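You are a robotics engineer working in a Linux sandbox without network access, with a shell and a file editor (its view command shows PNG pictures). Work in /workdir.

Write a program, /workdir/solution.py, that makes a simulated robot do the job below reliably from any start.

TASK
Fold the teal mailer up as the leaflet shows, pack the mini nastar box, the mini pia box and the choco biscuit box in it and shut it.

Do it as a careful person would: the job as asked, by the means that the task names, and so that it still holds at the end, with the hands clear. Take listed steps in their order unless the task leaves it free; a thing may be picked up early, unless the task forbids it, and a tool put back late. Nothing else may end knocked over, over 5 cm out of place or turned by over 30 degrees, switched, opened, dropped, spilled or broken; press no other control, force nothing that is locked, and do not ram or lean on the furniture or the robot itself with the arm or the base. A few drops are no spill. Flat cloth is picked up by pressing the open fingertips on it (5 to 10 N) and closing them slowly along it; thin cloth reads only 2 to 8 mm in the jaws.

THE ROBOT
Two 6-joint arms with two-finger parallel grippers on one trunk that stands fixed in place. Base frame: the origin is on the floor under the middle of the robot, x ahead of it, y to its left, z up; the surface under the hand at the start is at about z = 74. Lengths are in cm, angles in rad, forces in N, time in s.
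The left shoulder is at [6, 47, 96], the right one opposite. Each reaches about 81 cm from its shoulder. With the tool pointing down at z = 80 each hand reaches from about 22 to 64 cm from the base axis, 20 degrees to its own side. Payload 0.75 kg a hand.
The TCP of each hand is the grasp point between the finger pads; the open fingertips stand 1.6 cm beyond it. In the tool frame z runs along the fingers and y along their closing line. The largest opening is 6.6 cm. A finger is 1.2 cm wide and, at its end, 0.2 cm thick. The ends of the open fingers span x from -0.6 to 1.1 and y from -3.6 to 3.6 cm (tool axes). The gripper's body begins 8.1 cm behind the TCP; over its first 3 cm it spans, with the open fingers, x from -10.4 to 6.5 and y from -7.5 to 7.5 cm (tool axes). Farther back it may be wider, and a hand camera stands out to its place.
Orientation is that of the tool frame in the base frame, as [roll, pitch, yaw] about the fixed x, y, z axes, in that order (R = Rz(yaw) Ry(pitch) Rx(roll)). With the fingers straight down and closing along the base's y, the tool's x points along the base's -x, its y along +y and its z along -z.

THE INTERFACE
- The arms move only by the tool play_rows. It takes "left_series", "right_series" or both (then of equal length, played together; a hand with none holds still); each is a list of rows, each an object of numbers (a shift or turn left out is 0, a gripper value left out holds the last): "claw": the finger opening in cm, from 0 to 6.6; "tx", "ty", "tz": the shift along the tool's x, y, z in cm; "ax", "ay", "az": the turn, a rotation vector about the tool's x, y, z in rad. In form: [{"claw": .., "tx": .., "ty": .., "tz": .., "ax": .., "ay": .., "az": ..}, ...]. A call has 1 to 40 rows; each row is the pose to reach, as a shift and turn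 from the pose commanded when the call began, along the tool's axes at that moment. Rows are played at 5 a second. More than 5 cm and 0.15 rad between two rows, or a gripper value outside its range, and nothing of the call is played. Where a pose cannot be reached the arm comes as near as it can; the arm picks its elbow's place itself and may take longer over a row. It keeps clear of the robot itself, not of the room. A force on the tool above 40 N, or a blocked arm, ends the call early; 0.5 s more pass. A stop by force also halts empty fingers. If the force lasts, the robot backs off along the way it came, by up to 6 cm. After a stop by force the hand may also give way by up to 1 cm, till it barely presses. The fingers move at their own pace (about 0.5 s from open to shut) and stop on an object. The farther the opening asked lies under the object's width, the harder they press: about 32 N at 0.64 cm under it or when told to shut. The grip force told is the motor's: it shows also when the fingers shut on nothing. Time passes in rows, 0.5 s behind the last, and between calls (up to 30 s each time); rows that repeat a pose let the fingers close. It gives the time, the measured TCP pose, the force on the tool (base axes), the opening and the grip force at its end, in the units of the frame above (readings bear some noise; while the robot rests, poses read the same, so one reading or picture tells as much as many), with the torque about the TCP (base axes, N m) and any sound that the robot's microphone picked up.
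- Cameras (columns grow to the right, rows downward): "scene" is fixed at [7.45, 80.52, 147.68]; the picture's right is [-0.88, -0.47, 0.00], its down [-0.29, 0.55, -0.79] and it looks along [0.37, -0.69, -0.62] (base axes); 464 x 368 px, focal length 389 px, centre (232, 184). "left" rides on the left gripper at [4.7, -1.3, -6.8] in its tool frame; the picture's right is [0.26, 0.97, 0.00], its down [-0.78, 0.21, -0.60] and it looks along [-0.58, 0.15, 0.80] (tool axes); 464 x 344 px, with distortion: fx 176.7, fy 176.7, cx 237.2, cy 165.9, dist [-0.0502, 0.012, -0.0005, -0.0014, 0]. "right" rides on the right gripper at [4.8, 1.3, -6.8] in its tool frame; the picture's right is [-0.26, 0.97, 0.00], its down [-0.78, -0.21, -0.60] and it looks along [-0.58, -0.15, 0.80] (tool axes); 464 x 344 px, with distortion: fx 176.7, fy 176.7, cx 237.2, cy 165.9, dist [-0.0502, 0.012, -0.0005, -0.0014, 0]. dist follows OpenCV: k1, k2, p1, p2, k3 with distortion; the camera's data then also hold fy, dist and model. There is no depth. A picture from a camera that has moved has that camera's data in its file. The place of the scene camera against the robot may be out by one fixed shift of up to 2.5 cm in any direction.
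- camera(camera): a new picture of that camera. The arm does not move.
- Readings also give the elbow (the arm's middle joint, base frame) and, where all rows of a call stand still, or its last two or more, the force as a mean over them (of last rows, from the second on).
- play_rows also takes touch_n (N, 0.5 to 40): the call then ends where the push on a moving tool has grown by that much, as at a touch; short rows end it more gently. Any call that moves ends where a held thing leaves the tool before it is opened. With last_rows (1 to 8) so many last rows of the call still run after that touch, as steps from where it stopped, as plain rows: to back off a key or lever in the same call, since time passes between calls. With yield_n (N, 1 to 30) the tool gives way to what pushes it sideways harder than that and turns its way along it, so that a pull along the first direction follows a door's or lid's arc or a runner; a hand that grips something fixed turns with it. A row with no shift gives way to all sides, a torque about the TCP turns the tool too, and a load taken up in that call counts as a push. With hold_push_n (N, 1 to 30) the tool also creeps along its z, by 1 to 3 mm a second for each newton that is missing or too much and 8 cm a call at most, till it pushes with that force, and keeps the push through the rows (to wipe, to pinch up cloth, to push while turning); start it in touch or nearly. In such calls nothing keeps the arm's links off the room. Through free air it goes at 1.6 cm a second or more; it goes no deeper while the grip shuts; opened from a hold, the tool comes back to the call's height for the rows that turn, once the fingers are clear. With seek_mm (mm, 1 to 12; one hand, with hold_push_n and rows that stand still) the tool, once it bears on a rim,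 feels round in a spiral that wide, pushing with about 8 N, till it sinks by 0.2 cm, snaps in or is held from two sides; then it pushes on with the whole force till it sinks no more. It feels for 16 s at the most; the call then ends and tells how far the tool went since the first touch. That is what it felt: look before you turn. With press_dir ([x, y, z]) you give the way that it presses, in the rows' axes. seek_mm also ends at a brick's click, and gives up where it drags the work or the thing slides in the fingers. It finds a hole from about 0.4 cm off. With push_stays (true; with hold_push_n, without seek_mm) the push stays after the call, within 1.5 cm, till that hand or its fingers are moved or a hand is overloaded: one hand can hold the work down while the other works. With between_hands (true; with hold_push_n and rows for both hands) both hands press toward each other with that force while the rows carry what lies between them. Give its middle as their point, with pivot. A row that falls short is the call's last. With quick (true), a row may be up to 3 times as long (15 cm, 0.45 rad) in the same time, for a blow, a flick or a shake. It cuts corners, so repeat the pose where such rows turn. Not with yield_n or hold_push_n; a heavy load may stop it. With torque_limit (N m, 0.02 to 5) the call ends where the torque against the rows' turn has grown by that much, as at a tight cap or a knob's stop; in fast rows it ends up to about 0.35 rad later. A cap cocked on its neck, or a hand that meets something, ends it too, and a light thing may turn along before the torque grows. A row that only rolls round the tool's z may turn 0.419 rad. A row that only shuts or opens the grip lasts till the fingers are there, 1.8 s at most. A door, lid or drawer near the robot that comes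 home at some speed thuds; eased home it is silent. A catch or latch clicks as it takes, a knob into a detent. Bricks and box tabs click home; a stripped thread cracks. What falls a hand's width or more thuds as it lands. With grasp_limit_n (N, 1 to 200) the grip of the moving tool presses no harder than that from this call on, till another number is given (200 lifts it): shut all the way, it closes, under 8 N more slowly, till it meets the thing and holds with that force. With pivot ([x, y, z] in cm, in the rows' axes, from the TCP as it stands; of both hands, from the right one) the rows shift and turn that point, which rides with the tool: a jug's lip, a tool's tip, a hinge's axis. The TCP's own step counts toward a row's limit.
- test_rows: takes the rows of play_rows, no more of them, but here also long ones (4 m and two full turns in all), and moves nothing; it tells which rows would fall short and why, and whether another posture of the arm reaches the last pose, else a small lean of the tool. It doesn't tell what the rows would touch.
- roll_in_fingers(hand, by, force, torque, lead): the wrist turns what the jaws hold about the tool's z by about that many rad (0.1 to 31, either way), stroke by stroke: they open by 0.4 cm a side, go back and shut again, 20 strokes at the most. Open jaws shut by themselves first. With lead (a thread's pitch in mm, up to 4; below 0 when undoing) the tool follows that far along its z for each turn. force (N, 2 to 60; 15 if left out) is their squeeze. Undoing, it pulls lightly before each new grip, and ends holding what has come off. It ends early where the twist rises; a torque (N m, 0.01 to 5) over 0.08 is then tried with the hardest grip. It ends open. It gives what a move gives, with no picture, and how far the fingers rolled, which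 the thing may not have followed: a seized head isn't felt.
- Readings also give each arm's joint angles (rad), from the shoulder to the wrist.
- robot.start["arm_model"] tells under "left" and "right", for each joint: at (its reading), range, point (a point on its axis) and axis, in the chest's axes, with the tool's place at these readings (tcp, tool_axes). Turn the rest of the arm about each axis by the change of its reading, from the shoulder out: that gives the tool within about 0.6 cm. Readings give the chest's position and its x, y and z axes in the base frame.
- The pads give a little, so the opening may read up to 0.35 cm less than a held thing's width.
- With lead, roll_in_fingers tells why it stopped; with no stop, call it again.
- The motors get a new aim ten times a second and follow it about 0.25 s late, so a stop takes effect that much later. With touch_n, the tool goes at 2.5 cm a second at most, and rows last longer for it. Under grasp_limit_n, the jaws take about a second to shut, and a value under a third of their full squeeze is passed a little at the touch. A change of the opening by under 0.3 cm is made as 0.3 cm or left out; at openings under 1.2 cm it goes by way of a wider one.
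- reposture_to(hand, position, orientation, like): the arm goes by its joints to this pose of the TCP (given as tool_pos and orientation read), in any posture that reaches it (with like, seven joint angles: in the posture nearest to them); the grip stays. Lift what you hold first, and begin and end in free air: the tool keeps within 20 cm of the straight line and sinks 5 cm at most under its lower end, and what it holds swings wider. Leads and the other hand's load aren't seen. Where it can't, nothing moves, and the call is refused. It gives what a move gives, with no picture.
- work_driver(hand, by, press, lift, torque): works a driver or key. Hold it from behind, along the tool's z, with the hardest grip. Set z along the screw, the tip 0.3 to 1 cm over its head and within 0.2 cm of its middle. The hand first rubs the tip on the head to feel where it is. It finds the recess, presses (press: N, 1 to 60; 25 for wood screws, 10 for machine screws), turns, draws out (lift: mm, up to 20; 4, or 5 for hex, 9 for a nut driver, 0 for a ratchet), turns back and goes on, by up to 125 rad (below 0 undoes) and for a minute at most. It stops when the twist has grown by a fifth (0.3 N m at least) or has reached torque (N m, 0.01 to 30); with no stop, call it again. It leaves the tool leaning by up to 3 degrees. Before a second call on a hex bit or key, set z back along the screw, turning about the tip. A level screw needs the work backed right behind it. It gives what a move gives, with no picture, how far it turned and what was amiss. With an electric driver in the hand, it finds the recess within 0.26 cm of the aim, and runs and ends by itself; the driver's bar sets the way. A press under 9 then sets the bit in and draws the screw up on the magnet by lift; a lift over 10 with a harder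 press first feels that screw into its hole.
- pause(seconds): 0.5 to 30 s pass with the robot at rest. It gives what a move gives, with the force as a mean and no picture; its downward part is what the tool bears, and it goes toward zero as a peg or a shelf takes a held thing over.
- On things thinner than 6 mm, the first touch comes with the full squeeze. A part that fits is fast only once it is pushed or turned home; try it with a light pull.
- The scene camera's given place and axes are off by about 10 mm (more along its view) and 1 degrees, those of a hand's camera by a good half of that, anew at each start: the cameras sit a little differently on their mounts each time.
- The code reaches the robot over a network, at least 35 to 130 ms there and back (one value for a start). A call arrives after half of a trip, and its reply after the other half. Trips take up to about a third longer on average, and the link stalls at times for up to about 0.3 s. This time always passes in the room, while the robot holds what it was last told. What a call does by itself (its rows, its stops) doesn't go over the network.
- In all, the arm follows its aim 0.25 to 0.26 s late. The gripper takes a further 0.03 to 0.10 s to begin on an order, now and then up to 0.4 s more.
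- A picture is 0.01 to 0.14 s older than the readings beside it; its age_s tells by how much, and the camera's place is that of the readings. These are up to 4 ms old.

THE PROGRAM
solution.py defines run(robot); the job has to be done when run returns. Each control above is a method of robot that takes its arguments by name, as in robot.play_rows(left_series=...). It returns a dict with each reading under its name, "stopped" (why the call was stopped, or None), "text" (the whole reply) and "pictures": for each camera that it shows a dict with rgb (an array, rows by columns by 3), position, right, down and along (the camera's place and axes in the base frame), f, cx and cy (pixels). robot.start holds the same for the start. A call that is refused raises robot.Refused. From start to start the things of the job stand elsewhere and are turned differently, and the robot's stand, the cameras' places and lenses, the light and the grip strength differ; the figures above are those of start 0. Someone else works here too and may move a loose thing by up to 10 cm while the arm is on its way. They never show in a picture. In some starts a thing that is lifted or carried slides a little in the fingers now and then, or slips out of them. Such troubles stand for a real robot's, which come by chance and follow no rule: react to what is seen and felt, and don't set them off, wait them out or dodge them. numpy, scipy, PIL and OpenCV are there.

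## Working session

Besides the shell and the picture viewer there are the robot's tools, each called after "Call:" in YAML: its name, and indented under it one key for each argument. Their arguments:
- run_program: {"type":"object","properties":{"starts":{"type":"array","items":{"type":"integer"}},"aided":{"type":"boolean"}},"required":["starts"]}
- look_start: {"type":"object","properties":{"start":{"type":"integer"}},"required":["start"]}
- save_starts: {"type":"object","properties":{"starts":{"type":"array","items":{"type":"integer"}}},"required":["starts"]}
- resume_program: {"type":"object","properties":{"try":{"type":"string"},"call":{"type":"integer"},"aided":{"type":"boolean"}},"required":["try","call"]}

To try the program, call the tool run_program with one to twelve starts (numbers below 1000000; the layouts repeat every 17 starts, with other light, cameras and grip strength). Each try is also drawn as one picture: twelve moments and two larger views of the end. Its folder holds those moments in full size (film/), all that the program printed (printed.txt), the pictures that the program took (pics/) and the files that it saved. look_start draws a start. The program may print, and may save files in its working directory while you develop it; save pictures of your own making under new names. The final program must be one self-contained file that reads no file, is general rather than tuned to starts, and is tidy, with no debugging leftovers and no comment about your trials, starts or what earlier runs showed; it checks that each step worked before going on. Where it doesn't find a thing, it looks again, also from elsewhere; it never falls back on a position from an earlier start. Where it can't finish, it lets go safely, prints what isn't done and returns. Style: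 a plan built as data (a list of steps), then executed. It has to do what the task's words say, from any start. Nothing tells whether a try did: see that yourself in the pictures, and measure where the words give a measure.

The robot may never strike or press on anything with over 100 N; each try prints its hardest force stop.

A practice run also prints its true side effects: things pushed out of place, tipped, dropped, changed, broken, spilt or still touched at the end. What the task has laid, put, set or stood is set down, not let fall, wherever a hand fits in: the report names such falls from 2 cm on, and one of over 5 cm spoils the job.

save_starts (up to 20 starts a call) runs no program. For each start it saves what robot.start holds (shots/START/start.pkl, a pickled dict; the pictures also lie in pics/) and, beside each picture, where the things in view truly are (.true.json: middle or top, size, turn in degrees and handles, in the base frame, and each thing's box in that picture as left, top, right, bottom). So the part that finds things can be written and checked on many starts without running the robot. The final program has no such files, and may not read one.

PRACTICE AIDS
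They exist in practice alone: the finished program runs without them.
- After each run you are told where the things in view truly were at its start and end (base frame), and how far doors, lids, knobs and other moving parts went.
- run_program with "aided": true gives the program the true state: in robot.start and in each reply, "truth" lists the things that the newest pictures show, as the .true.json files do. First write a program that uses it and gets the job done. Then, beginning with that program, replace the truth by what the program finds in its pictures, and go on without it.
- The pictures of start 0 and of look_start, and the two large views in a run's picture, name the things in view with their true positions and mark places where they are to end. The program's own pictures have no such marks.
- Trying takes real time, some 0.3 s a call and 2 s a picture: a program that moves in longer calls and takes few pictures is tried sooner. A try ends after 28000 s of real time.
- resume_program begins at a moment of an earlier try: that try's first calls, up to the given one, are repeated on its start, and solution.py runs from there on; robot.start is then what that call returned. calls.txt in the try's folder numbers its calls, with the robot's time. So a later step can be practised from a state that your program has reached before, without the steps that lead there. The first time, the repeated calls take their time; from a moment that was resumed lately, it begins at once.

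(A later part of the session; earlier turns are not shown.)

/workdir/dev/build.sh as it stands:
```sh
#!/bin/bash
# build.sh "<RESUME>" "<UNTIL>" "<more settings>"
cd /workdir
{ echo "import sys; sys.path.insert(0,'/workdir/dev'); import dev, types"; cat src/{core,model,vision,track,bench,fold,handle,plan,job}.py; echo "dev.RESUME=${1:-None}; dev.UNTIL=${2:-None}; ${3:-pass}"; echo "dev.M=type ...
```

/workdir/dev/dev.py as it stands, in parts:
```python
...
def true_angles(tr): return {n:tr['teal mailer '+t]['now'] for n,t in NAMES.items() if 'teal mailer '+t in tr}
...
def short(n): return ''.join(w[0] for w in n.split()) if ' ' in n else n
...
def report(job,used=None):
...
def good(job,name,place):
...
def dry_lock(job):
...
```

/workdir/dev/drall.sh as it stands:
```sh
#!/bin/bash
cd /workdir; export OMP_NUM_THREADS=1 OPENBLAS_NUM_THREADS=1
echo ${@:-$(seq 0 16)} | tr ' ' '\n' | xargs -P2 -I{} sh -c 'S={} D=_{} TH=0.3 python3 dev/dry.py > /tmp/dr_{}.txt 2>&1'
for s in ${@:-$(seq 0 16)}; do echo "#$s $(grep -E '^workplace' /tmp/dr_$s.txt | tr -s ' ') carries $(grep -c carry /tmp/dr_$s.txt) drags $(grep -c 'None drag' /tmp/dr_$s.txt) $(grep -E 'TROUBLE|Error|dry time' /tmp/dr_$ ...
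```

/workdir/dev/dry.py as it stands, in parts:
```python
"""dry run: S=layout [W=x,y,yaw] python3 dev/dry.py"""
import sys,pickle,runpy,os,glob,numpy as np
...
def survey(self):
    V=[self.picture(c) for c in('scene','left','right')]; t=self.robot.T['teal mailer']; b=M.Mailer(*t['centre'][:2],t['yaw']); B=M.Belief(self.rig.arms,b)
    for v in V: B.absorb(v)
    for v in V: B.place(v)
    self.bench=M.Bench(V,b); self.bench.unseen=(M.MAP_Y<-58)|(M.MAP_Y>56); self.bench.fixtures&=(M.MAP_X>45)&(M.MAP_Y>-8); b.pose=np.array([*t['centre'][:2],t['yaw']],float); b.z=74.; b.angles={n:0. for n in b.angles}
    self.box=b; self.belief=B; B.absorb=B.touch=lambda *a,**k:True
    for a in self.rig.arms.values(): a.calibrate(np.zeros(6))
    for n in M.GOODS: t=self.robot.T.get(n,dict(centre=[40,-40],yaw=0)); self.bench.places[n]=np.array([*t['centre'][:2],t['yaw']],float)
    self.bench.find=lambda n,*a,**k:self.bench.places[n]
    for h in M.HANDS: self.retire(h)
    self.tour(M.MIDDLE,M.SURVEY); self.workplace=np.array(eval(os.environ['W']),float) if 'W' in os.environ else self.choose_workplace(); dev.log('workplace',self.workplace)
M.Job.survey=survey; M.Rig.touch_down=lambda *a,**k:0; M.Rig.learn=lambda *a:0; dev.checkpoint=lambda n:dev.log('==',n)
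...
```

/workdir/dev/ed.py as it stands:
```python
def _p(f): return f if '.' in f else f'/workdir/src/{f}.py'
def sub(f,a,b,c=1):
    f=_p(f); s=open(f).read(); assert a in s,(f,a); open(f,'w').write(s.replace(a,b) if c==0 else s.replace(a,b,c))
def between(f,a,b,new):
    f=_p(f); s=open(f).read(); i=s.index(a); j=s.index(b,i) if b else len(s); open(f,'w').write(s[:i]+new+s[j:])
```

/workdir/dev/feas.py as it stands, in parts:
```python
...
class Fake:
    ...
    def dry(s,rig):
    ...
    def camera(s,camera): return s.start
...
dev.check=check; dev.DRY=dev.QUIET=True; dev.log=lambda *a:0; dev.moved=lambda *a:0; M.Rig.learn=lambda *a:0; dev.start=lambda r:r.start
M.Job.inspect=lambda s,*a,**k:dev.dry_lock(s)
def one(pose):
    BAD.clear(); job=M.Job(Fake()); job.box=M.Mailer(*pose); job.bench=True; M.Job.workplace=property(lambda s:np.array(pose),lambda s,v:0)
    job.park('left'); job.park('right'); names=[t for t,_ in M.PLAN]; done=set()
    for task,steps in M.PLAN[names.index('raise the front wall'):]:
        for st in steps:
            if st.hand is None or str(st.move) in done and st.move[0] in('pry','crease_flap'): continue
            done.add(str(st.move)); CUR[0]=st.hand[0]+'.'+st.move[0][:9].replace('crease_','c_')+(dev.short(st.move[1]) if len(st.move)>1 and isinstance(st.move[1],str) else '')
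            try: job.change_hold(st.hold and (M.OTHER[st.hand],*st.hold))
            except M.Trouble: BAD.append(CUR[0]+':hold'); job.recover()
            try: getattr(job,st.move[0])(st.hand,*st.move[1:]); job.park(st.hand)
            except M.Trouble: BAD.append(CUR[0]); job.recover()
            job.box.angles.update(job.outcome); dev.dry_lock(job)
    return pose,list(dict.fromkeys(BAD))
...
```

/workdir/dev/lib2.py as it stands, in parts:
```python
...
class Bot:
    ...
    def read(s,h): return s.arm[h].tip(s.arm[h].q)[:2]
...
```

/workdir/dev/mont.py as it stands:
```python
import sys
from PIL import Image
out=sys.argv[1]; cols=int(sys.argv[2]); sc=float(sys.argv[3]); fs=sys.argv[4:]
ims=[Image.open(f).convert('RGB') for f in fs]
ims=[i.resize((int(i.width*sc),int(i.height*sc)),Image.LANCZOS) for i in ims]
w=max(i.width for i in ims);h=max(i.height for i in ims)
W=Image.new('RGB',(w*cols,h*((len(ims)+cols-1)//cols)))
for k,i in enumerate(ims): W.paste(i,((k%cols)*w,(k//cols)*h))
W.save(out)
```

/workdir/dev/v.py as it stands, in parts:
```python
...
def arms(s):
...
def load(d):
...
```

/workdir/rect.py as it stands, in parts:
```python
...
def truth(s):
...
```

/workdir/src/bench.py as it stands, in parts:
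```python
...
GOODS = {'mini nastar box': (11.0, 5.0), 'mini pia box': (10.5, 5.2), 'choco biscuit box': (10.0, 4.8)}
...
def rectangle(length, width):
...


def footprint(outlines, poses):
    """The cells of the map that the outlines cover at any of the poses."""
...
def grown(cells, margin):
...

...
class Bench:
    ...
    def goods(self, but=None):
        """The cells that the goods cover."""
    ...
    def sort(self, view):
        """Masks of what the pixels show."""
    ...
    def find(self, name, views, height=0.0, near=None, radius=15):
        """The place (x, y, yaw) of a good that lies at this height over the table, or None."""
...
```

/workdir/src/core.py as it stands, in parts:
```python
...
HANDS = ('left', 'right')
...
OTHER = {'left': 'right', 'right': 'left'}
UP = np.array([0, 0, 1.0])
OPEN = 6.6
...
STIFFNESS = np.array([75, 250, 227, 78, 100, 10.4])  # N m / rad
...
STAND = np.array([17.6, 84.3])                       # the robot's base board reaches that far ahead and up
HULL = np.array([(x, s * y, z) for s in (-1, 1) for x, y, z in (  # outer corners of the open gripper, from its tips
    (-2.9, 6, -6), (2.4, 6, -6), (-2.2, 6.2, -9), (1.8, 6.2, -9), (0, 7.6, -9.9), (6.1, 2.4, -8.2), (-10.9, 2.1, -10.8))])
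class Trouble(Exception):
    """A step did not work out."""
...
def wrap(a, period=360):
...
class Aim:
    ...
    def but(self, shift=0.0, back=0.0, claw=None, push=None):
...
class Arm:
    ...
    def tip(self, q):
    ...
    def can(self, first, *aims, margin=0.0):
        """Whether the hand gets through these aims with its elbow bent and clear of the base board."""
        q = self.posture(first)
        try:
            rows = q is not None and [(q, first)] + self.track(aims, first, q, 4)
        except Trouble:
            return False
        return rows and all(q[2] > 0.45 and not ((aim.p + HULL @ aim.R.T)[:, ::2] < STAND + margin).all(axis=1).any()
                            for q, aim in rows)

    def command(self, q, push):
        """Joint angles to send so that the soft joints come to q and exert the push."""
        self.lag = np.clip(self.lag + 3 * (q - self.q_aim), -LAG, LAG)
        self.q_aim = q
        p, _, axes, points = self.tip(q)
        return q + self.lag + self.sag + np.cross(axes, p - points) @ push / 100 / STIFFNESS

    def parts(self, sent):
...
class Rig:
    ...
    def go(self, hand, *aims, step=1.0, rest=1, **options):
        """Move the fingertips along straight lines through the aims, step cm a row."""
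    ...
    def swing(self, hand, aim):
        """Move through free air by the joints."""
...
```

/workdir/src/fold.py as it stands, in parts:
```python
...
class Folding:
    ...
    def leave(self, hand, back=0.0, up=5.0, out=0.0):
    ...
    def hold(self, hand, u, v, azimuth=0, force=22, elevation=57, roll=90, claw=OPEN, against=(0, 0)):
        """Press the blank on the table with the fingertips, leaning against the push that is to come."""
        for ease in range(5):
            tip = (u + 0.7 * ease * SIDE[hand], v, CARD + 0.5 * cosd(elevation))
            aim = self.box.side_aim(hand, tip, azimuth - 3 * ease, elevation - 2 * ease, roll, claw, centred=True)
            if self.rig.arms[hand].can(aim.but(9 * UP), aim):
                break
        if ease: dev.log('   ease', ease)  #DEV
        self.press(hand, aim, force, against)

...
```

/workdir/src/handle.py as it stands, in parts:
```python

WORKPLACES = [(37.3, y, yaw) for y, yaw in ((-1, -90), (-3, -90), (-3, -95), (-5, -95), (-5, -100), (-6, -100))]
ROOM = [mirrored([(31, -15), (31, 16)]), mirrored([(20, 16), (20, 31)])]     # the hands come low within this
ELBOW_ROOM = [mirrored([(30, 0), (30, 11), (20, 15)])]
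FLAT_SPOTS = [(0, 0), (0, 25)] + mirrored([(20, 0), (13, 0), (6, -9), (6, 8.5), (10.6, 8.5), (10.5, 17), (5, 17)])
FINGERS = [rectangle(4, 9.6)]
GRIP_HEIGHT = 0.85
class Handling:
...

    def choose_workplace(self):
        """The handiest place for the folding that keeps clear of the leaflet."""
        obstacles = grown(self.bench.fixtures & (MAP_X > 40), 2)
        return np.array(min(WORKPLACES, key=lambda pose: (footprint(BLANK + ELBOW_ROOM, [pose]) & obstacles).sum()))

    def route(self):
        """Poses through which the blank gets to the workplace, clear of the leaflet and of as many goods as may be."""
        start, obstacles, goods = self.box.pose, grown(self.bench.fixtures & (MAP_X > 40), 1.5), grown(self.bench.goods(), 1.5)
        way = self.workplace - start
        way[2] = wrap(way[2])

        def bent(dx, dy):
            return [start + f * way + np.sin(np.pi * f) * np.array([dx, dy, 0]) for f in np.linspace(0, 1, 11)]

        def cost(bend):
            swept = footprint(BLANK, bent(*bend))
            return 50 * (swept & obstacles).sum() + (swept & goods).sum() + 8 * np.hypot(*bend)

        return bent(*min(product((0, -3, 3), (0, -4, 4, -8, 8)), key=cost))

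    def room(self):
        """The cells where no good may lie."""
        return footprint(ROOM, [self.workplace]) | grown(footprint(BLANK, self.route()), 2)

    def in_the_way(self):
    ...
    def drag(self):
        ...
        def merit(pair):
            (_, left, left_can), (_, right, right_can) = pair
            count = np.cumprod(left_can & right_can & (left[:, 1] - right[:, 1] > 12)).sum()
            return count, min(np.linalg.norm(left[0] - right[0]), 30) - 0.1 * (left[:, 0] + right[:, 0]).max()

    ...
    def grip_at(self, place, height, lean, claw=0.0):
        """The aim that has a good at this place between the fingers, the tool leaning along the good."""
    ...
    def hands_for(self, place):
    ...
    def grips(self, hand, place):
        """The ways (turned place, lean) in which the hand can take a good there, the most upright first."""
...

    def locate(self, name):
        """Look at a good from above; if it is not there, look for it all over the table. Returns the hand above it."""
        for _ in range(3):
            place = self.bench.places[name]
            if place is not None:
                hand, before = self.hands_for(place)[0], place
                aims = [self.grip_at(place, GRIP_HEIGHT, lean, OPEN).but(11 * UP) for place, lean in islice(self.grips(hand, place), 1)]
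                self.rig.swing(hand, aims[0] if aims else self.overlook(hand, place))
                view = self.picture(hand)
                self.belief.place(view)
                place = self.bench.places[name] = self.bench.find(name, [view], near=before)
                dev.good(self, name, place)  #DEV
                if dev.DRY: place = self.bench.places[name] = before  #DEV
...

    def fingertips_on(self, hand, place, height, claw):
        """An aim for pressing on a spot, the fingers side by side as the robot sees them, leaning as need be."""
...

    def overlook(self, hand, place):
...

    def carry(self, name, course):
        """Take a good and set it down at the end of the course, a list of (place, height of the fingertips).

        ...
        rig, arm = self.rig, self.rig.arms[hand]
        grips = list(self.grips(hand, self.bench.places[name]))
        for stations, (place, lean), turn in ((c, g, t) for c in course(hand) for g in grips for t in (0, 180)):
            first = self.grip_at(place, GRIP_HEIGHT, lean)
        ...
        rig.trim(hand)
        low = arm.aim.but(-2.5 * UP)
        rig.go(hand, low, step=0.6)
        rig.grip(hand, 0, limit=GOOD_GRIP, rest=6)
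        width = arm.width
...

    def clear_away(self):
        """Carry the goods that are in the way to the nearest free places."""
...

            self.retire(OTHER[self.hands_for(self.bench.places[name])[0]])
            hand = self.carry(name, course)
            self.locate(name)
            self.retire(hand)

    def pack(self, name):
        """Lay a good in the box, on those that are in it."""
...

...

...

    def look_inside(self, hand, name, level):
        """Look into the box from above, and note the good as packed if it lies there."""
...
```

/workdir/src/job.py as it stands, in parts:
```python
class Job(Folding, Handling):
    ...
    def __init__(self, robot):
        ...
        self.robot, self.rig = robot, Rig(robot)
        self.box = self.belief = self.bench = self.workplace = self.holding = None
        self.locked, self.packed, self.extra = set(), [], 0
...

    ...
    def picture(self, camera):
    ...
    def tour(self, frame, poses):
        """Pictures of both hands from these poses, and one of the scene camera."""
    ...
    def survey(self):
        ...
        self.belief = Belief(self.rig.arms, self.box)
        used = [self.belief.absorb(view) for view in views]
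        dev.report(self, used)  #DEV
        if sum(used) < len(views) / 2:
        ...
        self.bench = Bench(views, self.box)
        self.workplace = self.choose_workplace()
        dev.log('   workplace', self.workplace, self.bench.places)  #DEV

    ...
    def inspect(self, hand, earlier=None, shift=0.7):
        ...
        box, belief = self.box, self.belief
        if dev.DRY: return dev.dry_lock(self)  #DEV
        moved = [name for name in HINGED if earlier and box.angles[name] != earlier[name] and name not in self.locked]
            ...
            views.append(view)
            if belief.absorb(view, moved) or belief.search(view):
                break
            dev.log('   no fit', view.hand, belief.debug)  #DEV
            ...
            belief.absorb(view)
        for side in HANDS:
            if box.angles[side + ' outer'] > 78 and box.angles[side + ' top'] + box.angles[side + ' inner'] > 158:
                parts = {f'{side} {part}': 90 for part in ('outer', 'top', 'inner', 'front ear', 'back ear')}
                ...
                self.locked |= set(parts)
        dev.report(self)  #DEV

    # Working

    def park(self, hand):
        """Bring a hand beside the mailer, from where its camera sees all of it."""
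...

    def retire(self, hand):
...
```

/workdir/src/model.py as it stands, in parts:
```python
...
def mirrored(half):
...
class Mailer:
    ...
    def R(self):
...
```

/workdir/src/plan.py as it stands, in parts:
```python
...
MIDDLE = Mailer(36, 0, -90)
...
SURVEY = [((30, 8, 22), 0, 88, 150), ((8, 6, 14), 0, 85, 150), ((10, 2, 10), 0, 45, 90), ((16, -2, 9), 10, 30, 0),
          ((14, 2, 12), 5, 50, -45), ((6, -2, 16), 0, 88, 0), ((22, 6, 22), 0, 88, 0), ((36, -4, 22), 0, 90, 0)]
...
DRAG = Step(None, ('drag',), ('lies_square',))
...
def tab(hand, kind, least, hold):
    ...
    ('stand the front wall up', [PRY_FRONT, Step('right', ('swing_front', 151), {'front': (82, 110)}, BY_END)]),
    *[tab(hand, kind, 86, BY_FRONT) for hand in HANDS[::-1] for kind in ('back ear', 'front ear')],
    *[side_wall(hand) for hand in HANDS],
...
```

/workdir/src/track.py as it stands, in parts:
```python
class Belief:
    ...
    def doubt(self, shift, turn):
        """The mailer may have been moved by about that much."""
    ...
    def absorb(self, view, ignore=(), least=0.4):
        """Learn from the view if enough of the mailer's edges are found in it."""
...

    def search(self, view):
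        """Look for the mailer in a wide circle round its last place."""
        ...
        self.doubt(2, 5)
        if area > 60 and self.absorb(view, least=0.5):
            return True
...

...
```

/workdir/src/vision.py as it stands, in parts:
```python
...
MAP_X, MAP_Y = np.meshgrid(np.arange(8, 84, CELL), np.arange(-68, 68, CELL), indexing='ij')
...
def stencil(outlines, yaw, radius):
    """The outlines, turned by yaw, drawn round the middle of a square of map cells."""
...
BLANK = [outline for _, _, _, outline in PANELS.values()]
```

```bash
cd /workdir && cat dev/dev.py && cat dev/ev.sh && cat dev/env.py
```

```text
"""dev hooks: logging, truth, clearance, checkpoints"""
import pickle,sys,os,numpy as np,cv2
sys.path.insert(0,'/workdir/dev'); import shape
from scipy.spatial import cKDTree
np.set_printoptions(precision=2,suppress=True,linewidth=200)
DEC=0; M=None; JOB=None; DRY=False; LOGF=None; TRUTH={}; REC=[]; SNAP=[]; QUIET=False; IGNORE=()
LEAF=None; STEP=''
def leafgap(C,L):
    x,y,a=L; u=np.array([np.cos(np.radians(a)),np.sin(np.radians(a))]); v=np.array([-u[1],u[0]]); P=C[:,:2]-[x,y]; U,V,Z=P@u,P@v+9.65,C[:,2]-74
    d=np.c_[np.abs(U)-21,(.505*Z-V)*.893,Z-26.5]; return np.where((d>0).any(1),np.linalg.norm(np.maximum(d,0),axis=1),d.max(1)).min()
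def log(*a):
    global LOGF,STEP
    if a[0]=='-': STEP=' '.join(map(str,a[1:4]))
    if LOGF is None: LOGF=open('log.txt','w')
    print(*a,file=LOGF,flush=True)
def start(robot):
    TRUTH.update({t['name']:t for t in robot.start.get('truth',[])})
    if 'arm_model' in robot.start: pickle.dump(robot.start,open('start.pkl','wb')); return robot.start
    r=dict(robot.pause(seconds=.5)); r['arm_model']=pickle.load(open('/workdir/shots/5/start.pkl','rb'))['arm_model']; return r
def before(rig):
    if DRY: rig.robot.dry(rig)
def loc(p): return JOB.box.local(p) if getattr(JOB,'box',None) else p
def moved(rig,h):
    a=rig.arms[h]; r=rig.reply; R=JOB.box.R if getattr(JOB,'box',None) else np.eye(3)
    f=lambda v:' '.join('%.1f'%x for x in v)
    if not QUIET or r['stopped']: log(f"{r['clock']:.0f} {h[0]} [{f(loc(a.aim.p))}] e",' '.join('%.2f'%x for x in (a.tip(a.q)[0]-a.aim.p)@R),'F',' '.join('%.0f'%x for x in np.array(r.get(h+'_mean force',r[h+'_force']))@R),'w',a.width,'STOP '+str(r['stopped'])[:90] if r['stopped'] else '')
    extra=[l[:260] for l in r['text'].split('\n') if l.strip() and not l.startswith(('left_','right_','chest','clock','left joints','right joints','stops so'))]
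    if extra: log('   ',extra)
def panel_points(box):
    out={}
    for n,(_,_,_,o) in M.PANELS.items():
        if n not in _PP:
            o=np.array(o,np.float32); lo,hi=o.min(0),o.max(0)
            G=np.stack(np.meshgrid(np.arange(lo[0],hi[0]+.01,.4),np.arange(lo[1],hi[1]+.01,.4)),-1).reshape(-1,2)
            G=G[[cv2.pointPolygonTest(o,(float(x),float(y)),False)>=0 for x,y in G]]; _PP[n]=np.c_[G,np.full(len(G),.15)]
        out[n]=box.world(M.folded(n,_PP[n],box.angles))
    return out
_PP={}; CLOUD=[]
NF=2*len(shape.FING)
def check(rig,h,track):
    if not DRY and not os.environ.get('CHECK'): return
    o=rig.arms[M.OTHER[h]]; CO=shape.armcloud(o,o.q_aim,o.aim.claw); a=rig.arms[h]; box=getattr(JOB,'box',None); worst={}
    PP=panel_points(box) if box else {}
    for k in sorted({*range(0,len(track),2),len(track)-1}):
        q,aim=track[k]; C=shape.armcloud(a,q,aim.claw); ang=getattr(aim,'angles',None)
        if box and getattr(JOB,'bench',None): CLOUD.append((STEP,h,sys._getframe(3).f_code.co_name,box.local(C[::2])))
        if ang: 
            keep=dict(box.angles); box.angles.update(ang); PP=panel_points(box); box.angles=keep
        g={'hands':shape.gap(CO,C)-1,'stand':shape.standgap(C)-.5,'table':C[NF:,2].min()-74,'j5':q[4]*3,'j3':q[2]*2,'j6':(3.05-abs(q[5]))*20}
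        if LEAF is not None: g['leaf']=leafgap(C,LEAF)-1.5
        T=cKDTree(C[NF:]); Fi=cKDTree(C[:NF][np.tile(shape.FING[:,2]<-3,2)]); TO=cKDTree(CO[np.r_[np.tile(shape.FING[:,2]<-2,2),np.ones(len(CO)-NF,bool)]])
        for n,P in PP.items():
            g['body-'+n]=T.query(P,distance_upper_bound=3)[0].min(); g['fing-'+n]=Fi.query(P,distance_upper_bound=3)[0].min()+.6
            if ang: g['other-'+n]=TO.query(P,distance_upper_bound=3)[0].min()+(.4 if n!='front' else 1)
        for n,v in g.items():
            if v<worst.get(n,(float(os.environ.get('TH',.55)),))[0]: worst[n]=(v,k)
    if worst: log('   CLOSE',h[0],loc(track[-1][1].p).round(1),len(track),' '.join(f'{n}:{v:.1f}@{k}' for n,(v,k) in worst.items()))
def snap(tag=''):
    if not DRY or not os.environ.get('SNAP'): return
    b=JOB.box; items=[(M.folded(n,np.c_[np.array(o),np.full(len(o),.15)],b.angles),(0,150,150),True) for n,(_,_,_,o) in M.PANELS.items()]
    for h,c in (('left',(200,0,0)),('right',(0,0,200))):
        a=JOB.rig.arms[h]; items.append((b.local(shape.armcloud(a,a.q_aim,a.aim.claw)),c,False))
    cv2.imwrite(f'/tmp/dry/{tag}.png',shape.views(items)[...,::-1])
NAMES={'front':'front wall','back':'back wall','lid':'lid','flap':'tuck flap'}
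for _h in ('left','right'):
    NAMES.update({f'{_h} {a}':f'{_h} {b}' for a,b in (('front ear','front ear'),('back ear','back ear'),('wing','lid wing'),('outer','outer wall'),('top','wall top'),('inner','inner wall'))})
def true_angles(tr): return {n:tr['teal mailer '+t]['now'] for n,t in NAMES.items() if 'teal mailer '+t in tr}
def true_pose(tr):
    if 'teal mailer' not in tr: return None
    t=tr['teal mailer']; p=np.array([*t['centre'][:2],t['yaw']],float); A=[np.array([0,0.])];B=[p[:2]]; ang=true_angles(TRUTH)
    for n,v in NAMES.items():
        if 'teal mailer '+v in tr and (n.endswith('outer') or n in('front','back') or (n.endswith(('top','inner')) and abs(ang.get(n.split()[0]+' outer',9))<1)): A.append(M.PANELS[n][1]);B.append(tr['teal mailer '+v]['pivot'][:2])
    A=np.array(A)@[1,1j];B=np.array(B)@[1,1j]; a=A-A.mean(); z=(B-B.mean())@a.conj()+150*np.exp(1j*np.radians(p[2])); z/=abs(z); c=B.mean()-z*A.mean()
    return np.array([c.real,c.imag,np.degrees(np.angle(z))])
def short(n): return ''.join(w[0] for w in n.split()) if ' ' in n else n
def seen(cam,reply,tag='',show=False):
    global LAST
    LAST=tr={t['name']:t for t in reply.get('truth',[])}; TRUTH.update(tr); rig=JOB.rig
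    REC.append(dict(cam=cam,pic=reply['pictures'][cam],q={h:a.q for h,a in rig.arms.items()},w={h:a.width for h,a in rig.arms.items()},truth=tr,tag=tag or sys._getframe(2).f_code.co_name,before=(JOB.belief.state,JOB.belief.P.copy()) if getattr(JOB,'belief',None) else None,earlier=sys._getframe(2).f_locals.get('earlier'),locked=set(getattr(JOB,'locked',())),clock=rig.reply['clock'],box=(JOB.box.pose.copy(),dict(JOB.box.angles)) if getattr(JOB,'box',None) else None))
    if tr and show:
        t=tr.get('teal mailer')
        log('  peek',cam[0],tag,' '.join(f'{short(n)}={v:.{DEC}f}' for n,v in sorted(true_angles(tr).items()) if abs(v)>.9),true_pose(tr).round(1) if t else '','tilt %d'%t['tilt'] if t and t['tilt'] else '')
    return tr
def peek(cam,tag):
    snap(f'{JOB.rig.reply["clock"]:04.0f}_{tag}')
    if PEEK and not DRY: seen(cam,JOB.robot.camera(camera=cam),tag,True)
def report(job,used=None):
    if DRY: return
    if used is not None: log('   used',''.join('01'[bool(u)] for u in used),job.box.pose,round(job.box.z,2))
    REC[-1]['after']=(job.belief.state,job.belief.P.copy())
    if not LAST: return
    ta=true_angles(LAST); p=true_pose(LAST); g=job.belief.debug; bad={n:v for n,v in ta.items() if abs(v-job.box.angles[n])>3.5 and n not in job.locked}
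    log('  see %.2f'%g.get('share',0),g.get('n'),' '.join(f'{short(n)}={v:.0f}' for n,v in job.box.angles.items() if abs(v)>2.5 and n not in job.locked),job.box.pose.round(1),'' if p is None else (job.box.pose-p).round(1),*[f'!{short(n)}={v:.0f}' for n,v in bad.items()])
    if FIX: job.box.angles.update({n:v for n,v in bad.items() if abs(v-job.box.angles[n])>6})
def good(job,name,place):
    t=LAST.get(name); log('   good',name[:9],place,'fill %.2f'%getattr(job.bench,'fill',0),*([t['centre'],t['yaw'],t['tilt']] if t else []))
PRY=False; RESUME=UNTIL=None; STOP=False; PEEK=False; FIX=False; LAST={}
def skip(job,task):
    global RESUME,STOP
    if STOP: return True
    if RESUME:
        if task!=RESUME[1]: return True
        restore(RESUME[0],RESUME[2] if len(RESUME)>2 else task); RESUME=None
        if DRY: job.robot.dry(job.rig)
    checkpoint(task); STOP=task==UNTIL
def finish(job): checkpoint('end'); save()
def checkpoint(name):
    st={k:v for k,v in JOB.__dict__.items() if k not in('rig','robot')}
    class Pk(pickle.Pickler):
        def reducer_override(s,o): return (_cls,(o.__name__,)) if isinstance(o,type) and getattr(M,o.__name__,None) is o and o.__name__ in('Arm','Aim','Mailer','Belief','Bench') else NotImplemented
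    with open(f'cp_{name.replace(" ","_")}.pkl','wb') as f: Pk(f).dump((st,JOB.rig.arms,TRUTH))
    log('==',name,'at',JOB.rig.reply['clock'])
def _cls(n): return getattr(M,n)
def restore(run,name):
    st,JOB.rig.arms,T=pickle.load(open(f'/workdir/runs/{run}/cp_{name.replace(" ","_")}.pkl','rb')); JOB.__dict__.update(st); TRUTH.update(T)
def save(): pickle.dump(REC,open('rec.pkl','wb'))

def dry_lock(job):
    for side in ('left','right'):
        if job.box.angles[side+' outer']>78 and job.box.angles[side+' top']+job.box.angles[side+' inner']>158:
            parts={f'{side} {part}': 90 for part in ('outer','top','inner','front ear','back ear')}; job.box.angles.update(parts); job.locked|=set(parts)
#!/bin/bash
# ev.sh run start from-pattern [lines] : events
d=$(ls -d /workdir/runs/${1}_start${2}); grep -E -v '^[0-9]+ [lr] \[' $d/log.txt | sed -n "/${3:-.}/,\$p" | sed 's/  */ /g; s/\[ /[/g; s/np.[a-z0-9]*//g' | cut -c1-${5:-130} | head -${4:-80}
import pickle,numpy as np,collections
C=pickle.load(open('/tmp/dry/cloud.pkl','rb')); G=collections.OrderedDict()
for st,h,f,P in C:
    if h=='left': G.setdefault(st,[]).append(P)
B=[0,8,14,20,26,32,38,44,60]
print('%-34s'%'u from',*['%5d'%b for b in B[:-1]])
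for st,Ps in G.items():
    P=np.vstack(Ps); P=P[P[:,2]<28]; w=P[:,1]-.5*P[:,2]
    print('%-34s'%st[:34],*['%5.0f'%(w[m].max()) if m.any() else '    .' for a,b in zip(B,B[1:]) for m in [(-P[:,0]>=a)&(-P[:,0]<b)]])
```

```bash
cd /workdir && cat dev/leaf.py | head -30; python3 dev/mont.py m.png 3 0.8 shots/11/pics/*scene.png shots/13/pics/*scene.png shots/1/pics/*scene.png; python3 -c "
import sys; sys.path.insert(0,'.'); import rect
for s in (11,13):
    for k,t in rect.truth(s).items():
        if 'mailer ' not in k: print(s,k,{a:b for a,b in t.items() if a not in('box','name')})
"
```

```text
import glob,pickle,re,sys
sys.path.insert(0,'dev')
seen={}; bench={}
for r in sorted(glob.glob('runs/*/rec.pkl'),reverse=True):
    s=int(re.search(r'start(\d+)',r)[1])
    if s%17 in seen: continue
    try: R=pickle.load(open(r,'rb'))
    except Exception as e: continue
    for x in R:
        if isinstance(x,dict) and 'leaflet' in (x.get('truth') or {}): t=x['truth']['leaflet']; seen[s%17]=(*t['centre'][:2],t['yaw'])
pickle.dump(seen,open('dev/leaflets.pkl','wb'))
import numpy as np
for k,(x,y,a) in sorted(seen.items()):
    u=np.array([np.cos(np.radians(a)),np.sin(np.radians(a))]); v=np.array([-u[1],u[0]]); c=np.array([x,y])
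    print(k,(x,y,a),'near corner',(c+21*u-9.65*v).round(1),'far',(c-21*u-9.65*v).round(1))
11 teal mailer {'centre': [34.3, -12.2, 74.1], 'size': [17.6, 9.8, 0.3], 'yaw': -89.0, 'tilt': 0, 'foot_top_z': [74.0, 74.3]}
11 mini nastar box {'centre': [23.0, 33.0, 74.8], 'size': [11.0, 5.0, 1.6], 'yaw': 139.0, 'tilt': 0, 'foot_top_z': [74.0, 75.6]}
11 mini pia box {'centre': [38.1, -44.8, 74.8], 'size': [10.5, 5.2, 1.6], 'yaw': -52.0, 'tilt': 0, 'foot_top_z': [74.0, 75.6]}
11 choco biscuit box {'centre': [47.6, -32.3, 74.8], 'size': [10.0, 4.8, 1.6], 'yaw': 16.0, 'tilt': 0, 'foot_top_z': [74.0, 75.6]}
13 teal mailer {'centre': [26.4, -14.9, 74.1], 'size': [17.6, 9.8, 0.3], 'yaw': -100.0, 'tilt': 0, 'foot_top_z': [74.0, 74.3]}
13 mini nastar box {'centre': [35.5, 30.3, 74.8], 'size': [11.0, 5.0, 1.6], 'yaw': 95.0, 'tilt': 0, 'foot_top_z': [74.0, 75.6]}
13 mini pia box {'centre': [32.7, -45.2, 74.8], 'size': [10.5, 5.2, 1.6], 'yaw': -31.0, 'tilt': 0, 'foot_top_z': [74.0, 75.6]}
13 choco biscuit box {'centre': [45.5, -32.1, 74.8], 'size': [10.0, 4.8, 1.6], 'yaw': -122.0, 'tilt': 0, 'foot_top_z': [74.0, 75.6]}
```

View /workdir/m.png

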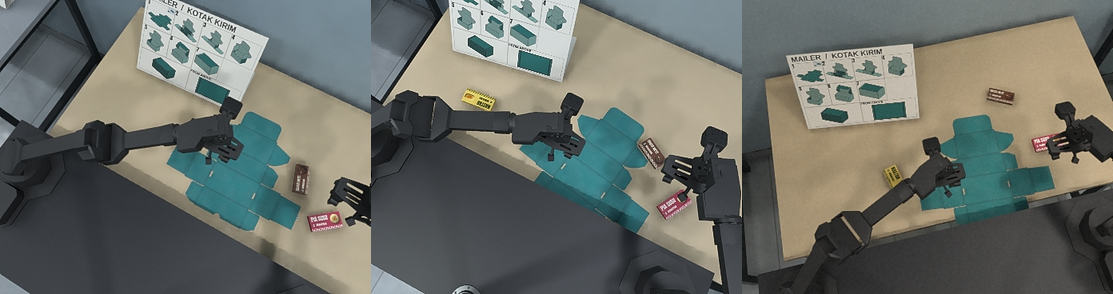

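```bash
cd /workdir && dev/build.sh None None && python3 dev/feas.py "[(37.3,),(-7,-9,-11,-13),(-85,-90,-95)]"
```

```text
(37.3, -7, -85) 
(37.3, -7, -90) 
(37.3, -7, -95) 
(37.3, -9, -85) l.raise_sid
(37.3, -9, -90) l.raise_sid
(37.3, -9, -95) r.pryfront:liml l.raise_sid
(37.3, -11, -85) l.raise_sid r.pryri
(37.3, -11, -90) r.pryfront:liml r.pryrbe:liml l.raise_sid
(37.3, -11, -95) r.pryfront:liml r.pryrbe:liml l.raise_sid
(37.3, -13, -85) r.pryfront:liml r.pryrbe:liml r.raise_bac:liml l.raise_sid l.roll_side
(37.3, -13, -90) r.pryfront:liml r.raise_bac:liml l.raise_sid l.roll_side r.pryri
(37.3, -13, -95) r.pryfront:liml r.pryrbe:liml l.raise_sid l.roll_side r.pryri
While drawing back, a hand cannot reach [37. -5. 87.].
While drawing back, a hand cannot reach [37. -5. 86.].
While drawing back, a hand cannot reach [36. -5. 89.].
While drawing back, a hand cannot reach [36. -5. 86.].
While drawing back, a hand cannot reach [37. -5. 85.].
While drawing back, a hand cannot reach [38. -5. 85.].
```

```bash
cd /workdir && cat > /tmp/e.py <<'EOF'
exec(open('dev/ed.py').read())
sub('core','''        return rows and all(q[2] > 0.45 and not ((aim.p + HULL @ aim.R.T)[:, ::2] < STAND + margin).all(axis=1).any()
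                            for q, aim in rows)
''','''        return rows and all(q[2] > 0.45 and (q + self.strain(q, aim.push) <= self.high).all()
                            and not ((aim.p + HULL @ aim.R.T)[:, ::2] < STAND + margin).all(axis=1).any() for q, aim in rows)

    def strain(self, q, push):
        """The angles by which the soft joints give while the hand exerts the push."""
        p, _, axes, points = self.tip(q)
        return np.cross(axes, p - points) @ push / 100 / STIFFNESS
''')
sub('core','''        p, _, axes, points = self.tip(q)
        return q + self.lag + self.sag + np.cross(axes, p - points) @ push / 100 / STIFFNESS
''','''        return q + self.lag + self.sag + self.strain(q, push)
''')
sub('fold',"if self.rig.arms[hand].can(aim.but(9 * UP), aim):","if self.rig.arms[hand].can(aim.but(9 * UP), aim.but(push=self.box.R @ [*against, -force])):")
between('handle','WORKPLACES =','ROOM = [mirrored([(31','''BLANK_PLACES = [(37.3, y, yaw) for y in (-1, -3, -5, -7, -9, -11) for yaw in (-90, -95)]
BOX_PLACES = [(37.3, -1, -90), (37.3, -3, -90), (37, -5, -90), (36, -3, -90), (35, -4, -90)]
''')
between('handle','ELBOW_ROOM =','FLAT_SPOTS','''ELBOW_ROOM = [mirrored([(44, 0), (44, 9), (36, 11), (30, 14), (12, 14.5)])]     # and the arms within this
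''')
between('handle','    def choose_workplace','    def route','''    def choose_workplaces(self):
        """The handiest places clear of the leaflet: for the flat blank, and for the box once its long walls stand."""
        obstacles = grown(self.bench.fixtures & (MAP_X > 40), 1.5)

        def best(poses, outlines):
            return np.array(min(poses, key=lambda pose: (footprint(outlines, [pose]) & obstacles).sum()))

        return best(BLANK_PLACES, BLANK), best(BOX_PLACES, ELBOW_ROOM)

    @property
    def workplace(self):
        return self.workplaces[int(min(self.box.angles['front'], self.box.angles['back']) > 70)]

''')
sub('handle','footprint(ROOM, [self.workplace])','footprint(ROOM, self.workplaces)')
sub('job','self.workplace = self.holding = None','self.workplaces = self.holding = None')
sub('job','self.workplace = self.choose_workplace()','self.workplaces = self.choose_workplaces()')
sub('job',"dev.log('   workplace', self.workplace,","dev.log('   workplace', *self.workplaces,")
sub('plan',"""    *[tab(hand, kind, 86""","""    ('bring the box within easy reach', [DRAG._replace(goal=('lies_square', 1.8))]),
    *[tab(hand, kind, 86""")
sub('dev/dry.py',"self.workplace=np.array(eval(os.environ['W']),float) if 'W' in os.environ else self.choose_workplace(); dev.log('workplace',self.workplace)","self.workplaces=[np.array(eval(os.environ['W']),float)]*2 if 'W' in os.environ else self.choose_workplaces(); dev.log('workplace',*self.workplaces)")
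EOF
python3 /tmp/e.py && dev/build.sh None None && python3 dev/feas.py "[(37.3,),(-9,-11,-13),(-90,-95)]" 2>&1 | grep -v While; python3 dev/feas.py "[(35,36,37),(-3,-5),(-88,-92)]" 2>&1 | grep -v While
```

```text
(37.3, -9, -90) l.raise_sid
(37.3, -9, -95) l.raise_sid
(37.3, -11, -90) l.raise_sid
(37.3, -11, -95) l.raise_sid
(37.3, -13, -90) l.raise_sid l.roll_side r.pryri
(37.3, -13, -95) l.raise_sid l.roll_side r.pryri
(35, -3, -88) r.pryfront:stand
(35, -3, -92) r.pryfront:stand
(35, -5, -88) r.pryfront:stand
(35, -5, -92) r.pryfront:stand
(36, -3, -88) r.pryfront:stand
(36, -3, -92) r.pryfront:stand
(36, -5, -88) r.pryfront:stand
(36, -5, -92) r.pryfront:stand
(37, -3, -88) 
(37, -3, -92) 
(37, -5, -88) 
(37, -5, -92) 
```

```bash
cd /workdir && cat > /tmp/e.py <<'EOF'
exec(open('dev/ed.py').read())
sub('dev/dry.py',"self.bench.fixtures&=(M.MAP_X>45)&(M.MAP_Y>-8);","self.bench.fixtures=M.footprint([M.rectangle(42,19.3)],[dev.LEAF or (75,40,-90)]);")
EOF
python3 /tmp/e.py; time dev/drall.sh 2>&1 | awk '/^#/{print;next}{k=$0; gsub(/[-0-9.@ ]/,"",k); if(!(k in s) || $0~/leaf/){print}; s[k]=1}' | head -90
```

```text
#0 workplace [ 37.3 -1. -90. ] [ 37.3 -1. -90. ] carries 5 drags 1  dry time 1113.7999999999988 
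   CLOSE l [0.  0.  2.5] 12 body-lid:0.2@8
   CLOSE r [0. 0. 3.] 12 body-lid:0.1@10
#1 workplace [ 37.3 -9. -95. ] [ 37.3 -1. -90. ] carries 6 drags 2  dry time 1189.1999999999991 
   CLOSE r [6.5 0.6 0.5] 19 body-right wing:0.1@16
#2 workplace [ 37.3 -1. -90. ] [ 37 -5 -90] carries 5 drags 2  dry time 1173.5999999999988 
#3 workplace [ 37.3 -1. -90. ] [ 37.3 -1. -90. ] carries 6 drags 1  dry time 1146.0999999999992 
#4 workplace [ 37.3 -9. -95. ] [ 37.3 -1. -90. ] carries 6 drags 2  dry time 1186.3999999999992 
#5 workplace [ 37.3 -1. -90. ] [ 37.3 -1. -90. ] carries 6 drags 1  dry time 1138.8999999999987 
#6 workplace [ 37.3 -1. -90. ] [ 37.3 -1. -90. ] carries 5 drags 1  dry time 1124.999999999999 
#7 workplace [ 37.3 -7. -95. ] [ 37.3 -1. -90. ] carries 5 drags 2  dry time 1170.9999999999986 
#8 workplace [ 37.3 -1. -90. ] [ 37.3 -1. -90. ] carries 5 drags 2  dry time 1175.0999999999992 
   CLOSE r [-7.8 16.1  0.5] 51 hands:-0.4@48
#9 workplace [ 37.3 -1. -90. ] [ 37.3 -1. -90. ] carries 6 drags 1  dry time 1149.299999999999 
#10 workplace [ 37.3 -1. -95. ] [ 37.3 -1. -90. ] carries 5 drags 2  dry time 1159.099999999999 
#11 workplace [ 37.3 -11. -90. ] [ 37.3 -1. -90. ] carries 6 drags 2  dry time 1153.3999999999987 
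   CLOSE l [-0.9  2.5  0.6] 16 table:0.0@2 body-left outer:0.1@2 body-left top:0.1@2
   CLOSE r [ 4.5 -0.   0.5] 19 body-right wing:0.1@16 body-lid:0.3@16
#12 workplace [ 37.3 -1. -90. ] [ 37.3 -1. -90. ] carries 6 drags 1  dry time 1144.799999999999 
#13 workplace [ 37.3 -7. -95. ] [ 35 -4 -90] carries 5 drags 2  dry time 1150.2999999999986 
#14 workplace [ 37.3 -1. -90. ] [ 37.3 -1. -90. ] carries 5 drags 1  dry time 1116.7999999999988 
#15 workplace [ 37.3 -1. -90. ] [ 37.3 -1. -90. ] carries 5 drags 1  dry time 1112.1999999999991 
#16 workplace [ 37.3 -1. -90. ] [ 37.3 -1. -90. ] carries 6 drags 1  dry time 1123.8999999999992 
real	3m51.071s
user	7m14.093s
sys	0m2.045s
```

```bash
cd /workdir && cat runs/05*_start*/log.txt runs/049*/log.txt | grep -E '^  see' | awk '{s=int($2*10)/10; c[s]++} END{for(k in c) print k,c[k]}' | sort; grep -h -E '^  see 0\.[45]' runs/05*_start*/log.txt runs/049*/log.txt | sed 's/  */ /g' | cut -c1-170 | head -12; grep -h '   good' runs/050*/log.txt | sed 's/  */ /g' | cut -c1-110 | tail -14
```

```text
0.4 1
0.5 5
0.6 30
0.7 80
0.8 132
0.9 215
1 21
1.1 1
 see 0.59 334 front=87 back=86 lid=-37 lfe=-13 lbe=-30 rfe=96 rbe=95 rw=4 [ 37.8 -6.6 -93.9] [0.7 0.3 2. ]
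 see 0.48 322 front=89 back=85 lid=-36 [ 38.3 -3.6 -97.2] [-0. -2. 0.6] !back=89
 see 0.55 354 front=95 back=89 lid=-33 flap=83 lw=4 rw=94 [ 37.3 -1.5 -89.5] [-0.2 0. -2.5] !front=90 !lid=-39
 see 0.50 371 front=94 back=88 lid=-32 flap=82 lw=4 rw=74 [ 37.3 -1.6 -89.8] [-0.1 0. -2.8] !front=90 !lid=-40 !rw=81
 see 0.53 330 front=94 back=93 lid=-38 flap=84 lw=6 rw=29 [ 38.2 -0.9 -85.8] [0.3 0.5 0.3] !front=90 !lid=-11 !lw=1 !rw=18
 see 0.58 356 front=95 back=87 lid=-39 flap=83 rw=94 [ 37.2 -0.4 -87.9] [-0.2 0.7 -1.7] !front=90 !lid=-23 !rw=17
 good mini pia [ 32.75 -32.05 167.86] fill 0.87 [33.4, -32.1, 74.8] 169.0 0
 good mini pia [ 32.24 -38.17 0.54] fill 0.92 [32.8, -38.0, 74.8] -179.0 0
 good mini nast [22.64 33.06 77.52] fill 1.01 [22.8, 33.2, 74.8] 78.0 0
 good mini nast [27.77 33.09 77.3 ] fill 0.87 [27.8, 33.0, 74.7] 78.0 0
 good mini nast [27.86 34.15 1.06] fill 1.01 [28.1, 34.3, 74.7] -179.0 0
 good mini nast [27.83 34.13 0.69] fill 1.01 [28.1, 34.3, 74.7] -179.0 0
 good mini nast None fill 1.01 [31.4, 38.8, 74.7] 179.0 0
 good mini nast [31.22 38.66 -1.93] fill 1.00 [31.4, 38.8, 74.7] 179.0 0
 good mini nast [31.37 38.59 -1.04] fill 1.02 [31.4, 38.8, 74.7] 179.0 0
 good mini nast [37.2 -1.37 92.32] fill 0.96 [37.5, -1.2, 75.0] -87.0 0
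 good mini pia [ 32.11 -38.08 0.79] fill 0.86 [32.8, -38.0, 74.8] -179.0 0
 good mini pia [37.07 -2.24 92.51] fill 0.85 [37.5, -2.0, 76.6] 93.0 0
 good choco bis [ 58.06 -28.1 90.11] fill 0.82 [58.6, -27.8, 74.8] -89.0 0
 good choco bis [37.27 -1.83 92.96] fill 0.76 [37.6, -1.6, 78.2] -87.0 0
```

```bash
cd /workdir && python3 - <<'EOF'
import glob,pickle,sys,numpy as np,collections
sys.path.insert(0,'dev'); import dev
for r in sorted(glob.glob('runs/0[45]*/rec.pkl')):
    try: R=pickle.load(open(r,'rb'))
    except Exception as e: continue
    A=[dev.true_angles(x['truth']) for x in R if isinstance(x,dict) and len(x.get('locked',()))==10]
    if len(A)>3: print(r[5:-8],len(A),*[f"{dev.short(n)} {np.percentile([a[n] for a in A if n in a],[0,50,100]).round().astype(int)}" for n in ('front','back','left outer','right outer','left top','left inner') if any(n in a for a in A)])
EOF
```

```text
049_start0 37 front [89 90 90] back [89 89 91] lo [90 90 90] ro [90 90 90] lt [95 95 95] li [84 85 85]
050_start19 33 front [89 90 90] back [89 89 90] lo [90 90 90] ro [90 90 90] lt [83 83 84] li [96 97 98]
050_start28 81 front [89 90 90] back [89 90 91] lo [90 90 90] ro [90 90 90] lt [94 95 95] li [84 85 86]
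050_start29 51 front [89 89 90] back [89 90 91] lo [90 90 90] ro [90 90 90] lt [94 95 95] li [85 85 86]
051_start29 24 front [89 90 90] back [90 91 91] lo [90 90 90] ro [90 90 90] lt [93 94 94] li [86 86 86]
052_start29 23 front [90 90 90] back [90 90 91] lo [90 90 90] ro [90 90 90] lt [94 95 95] li [85 86 86]
```

```bash
cd /workdir && cat > /tmp/e.py <<'EOF'
exec(open('dev/ed.py').read())
sub('fold',"azimuth - 3 * ease, elevation - 2 * ease, roll","azimuth - 3 * ease, max(elevation - 2 * ease, 46), roll")
sub('handle',"right[:, 1] > 12)","right[:, 1] > 13)")
sub('job',"""            if belief.absorb(view, moved) or belief.search(view):
""","""            if belief.absorb(view, moved, 0.6) or belief.search(view, moved) or belief.absorb(view, moved):
""")
sub('track','def search(self, view):','def search(self, view, ignore):')
sub('track','self.absorb(view, least=0.5)','self.absorb(view, ignore, 0.55)')
between('job',"        for side in HANDS:\n            if box.angles[side + ' outer'] > 78","        dev.report(self)  #DEV\n\n    # Working","""        self.note_locks()
""")
sub('job',"    # Working\n","""    def note_locks(self):
        \"\"\"A side wall that stays rolled has locked with its ears; both of them hold the long walls upright.\"\"\"
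        angles = self.box.angles
        for side in HANDS:
            if angles[side + ' outer'] > 78 and angles[side + ' top'] + angles[side + ' inner'] > 158:
                self.locked |= {f'{side} {part}' for part in ('outer', 'top', 'inner', 'front ear', 'back ear')}
        if all(map(self.is_locked, HANDS)):
            self.locked |= {'front', 'back'}
        angles.update(dict.fromkeys(self.locked, 90))

    # Working
""")
sub('job',"return dev.dry_lock(self)","return self.note_locks()")
sub('dev/feas.py',"dev.dry_lock(s)","s.note_locks()"); sub('dev/feas.py',"dev.dry_lock(job)","job.note_locks()")
between('handle','    def locate(self','    def fingertips_on','''    def is_handy(self, place):
        """Whether a good at this place can be taken with the tool upright."""
        return any(lean == 0 for _, lean in islice(self.grips(self.hands_for(place)[0], place), 1))

    def sight(self, name, hand):
        """Look for a good with a hand's camera. Returns how far from its expected place it lies."""
        view, before = self.picture(hand), self.bench.places[name]
        self.belief.place(view)
        place = self.bench.places[name] = self.bench.find(name, [view], near=before)
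        dev.good(self, name, place)  #DEV
        if dev.DRY: place = self.bench.places[name] = before  #DEV
        return np.full(3, np.inf) if place is None else wrap(place - before, 180)

    def locate(self, name):
        """Look at a good from above; if it is not there, look for it all over the table. Returns the hand above it."""
        for _ in range(3):
            place = self.bench.places[name]
            if place is not None:
                hand = self.hands_for(place)[0]
                aims = [self.grip_at(place, GRIP_HEIGHT, lean, OPEN).but(11 * UP) for place, lean in islice(self.grips(hand, place), 1)]
                self.rig.swing(hand, aims[0] if aims else self.overlook(hand, place))
                if np.hypot(*self.sight(name, hand)[:2]) < 2:
                    return hand
            if self.bench.places[name] is None:
                views = self.tour(MIDDLE, SURVEY[:2] + SURVEY[-1:])
                for view in views:
                    self.belief.place(view)
                self.bench.places[name] = self.bench.find(name, views)
        raise Trouble(f'the {name} was not found')

''')
sub('handle','''    def carry(self, name, course):''','''    def carry(self, name, course, most_lean):''')
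sub('handle','''        grips = list(self.grips(hand, self.bench.places[name]))
''','''        grips = [(place, lean) for place, lean in self.grips(hand, self.bench.places[name]) if abs(lean) <= most_lean]
''')
sub('handle','''        low = arm.aim.but(-2.5 * UP)
        rig.go(hand, low, step=0.6)
''','''        error = self.sight(name, hand)
        if (np.abs(error) > (1.3, 1.3, 12)).any():
            self.leave(hand, up=8)
            return hand
        rig.go(hand, arm.aim.but([*error[:2], -0.7]), arm.aim.but([*error[:2], -2.5]), step=0.6)
''')
between('handle','    def clear_away','    def pack(self','''    def put_aside(self, name):
        """Carry a good to the nearest free place from which it is easily taken."""
        def course(hand):
            here, spots = self.bench.places[name], []
            taken = np.float32(self.room() | self.bench.fixtures | self.bench.unseen | grown(self.bench.goods(but=name), 2))
            near = np.hypot(*(np.array([MAP_X, MAP_Y]).T - self.rig.arms[hand].points[1][:2]).T) < 56
            for yaw in range(0, 180, 30):
                covered = cv2.filter2D(taken, -1, stencil([rectangle(*np.add(GOODS[name], 2.4))], yaw, 8))
                free = (covered < 0.5) & near & (MAP_X % 2 == 0) & (MAP_Y % 2 == 0) & (MAP_X > 27)
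                spots += [np.array([x, y, yaw]) for x, y in zip(MAP_X[free], MAP_Y[free])]
            spots.sort(key=lambda spot: np.hypot(*(spot - here)[:2]) + abs(wrap(spot[2] - here[2], 180)) / 30)
            return ([(spot, GRIP_HEIGHT + 3), (spot, GRIP_HEIGHT + 0.1)] for spot in spots[:60] if self.is_handy(spot))

        self.retire(OTHER[self.hands_for(self.bench.places[name])[0]])
        hand = self.carry(name, course, 24)
        self.locate(name)
        self.retire(hand)

    def clear_away(self):
        """Put aside the goods that are in the way, the farthest first."""
        for name in GOODS:
            if self.bench.places[name] is None:
                self.retire(self.locate(name))
        for name in sorted(self.in_the_way(), key=lambda name: -self.bench.places[name][0]):
            self.put_aside(name)

''')
sub('handle','''        hand = self.carry(name, course)
        self.look_inside(hand, name, level)
''','''        if self.bench.places[name] is not None and not self.is_handy(self.bench.places[name]):
            self.put_aside(name)
            for hand in HANDS:
                self.park(hand)
        self.look_inside(self.carry(name, course, 0), name, level)
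''')
sub('handle','''        self.belief.absorb(view)
        place = self.bench.find(name, [view], level''','''        self.belief.doubt(0.7, 2)
        self.belief.absorb(view)
        place = self.bench.find(name, [view], level''')
EOF
python3 /tmp/e.py && dev/build.sh None None && dev/drall.sh 11 8 | cut -c1-120
```

```text
#11 workplace [ 37.3 -11. -90. ] [ 37.3 -1. -90. ] carries 6 drags 2  dry time 1155.7999999999984 
   CLOSE r [ 4.5 -0.   0.5] 19 body-right wing:0.1@16 body-lid:0.3@16
#8 workplace [ 37.3 -1. -90. ] [ 37.3 -1. -90. ] carries 5 drags 2  dry time 1177.099999999999 
   CLOSE r [-7.8 16.1  0.5] 51 hands:-0.4@48
```

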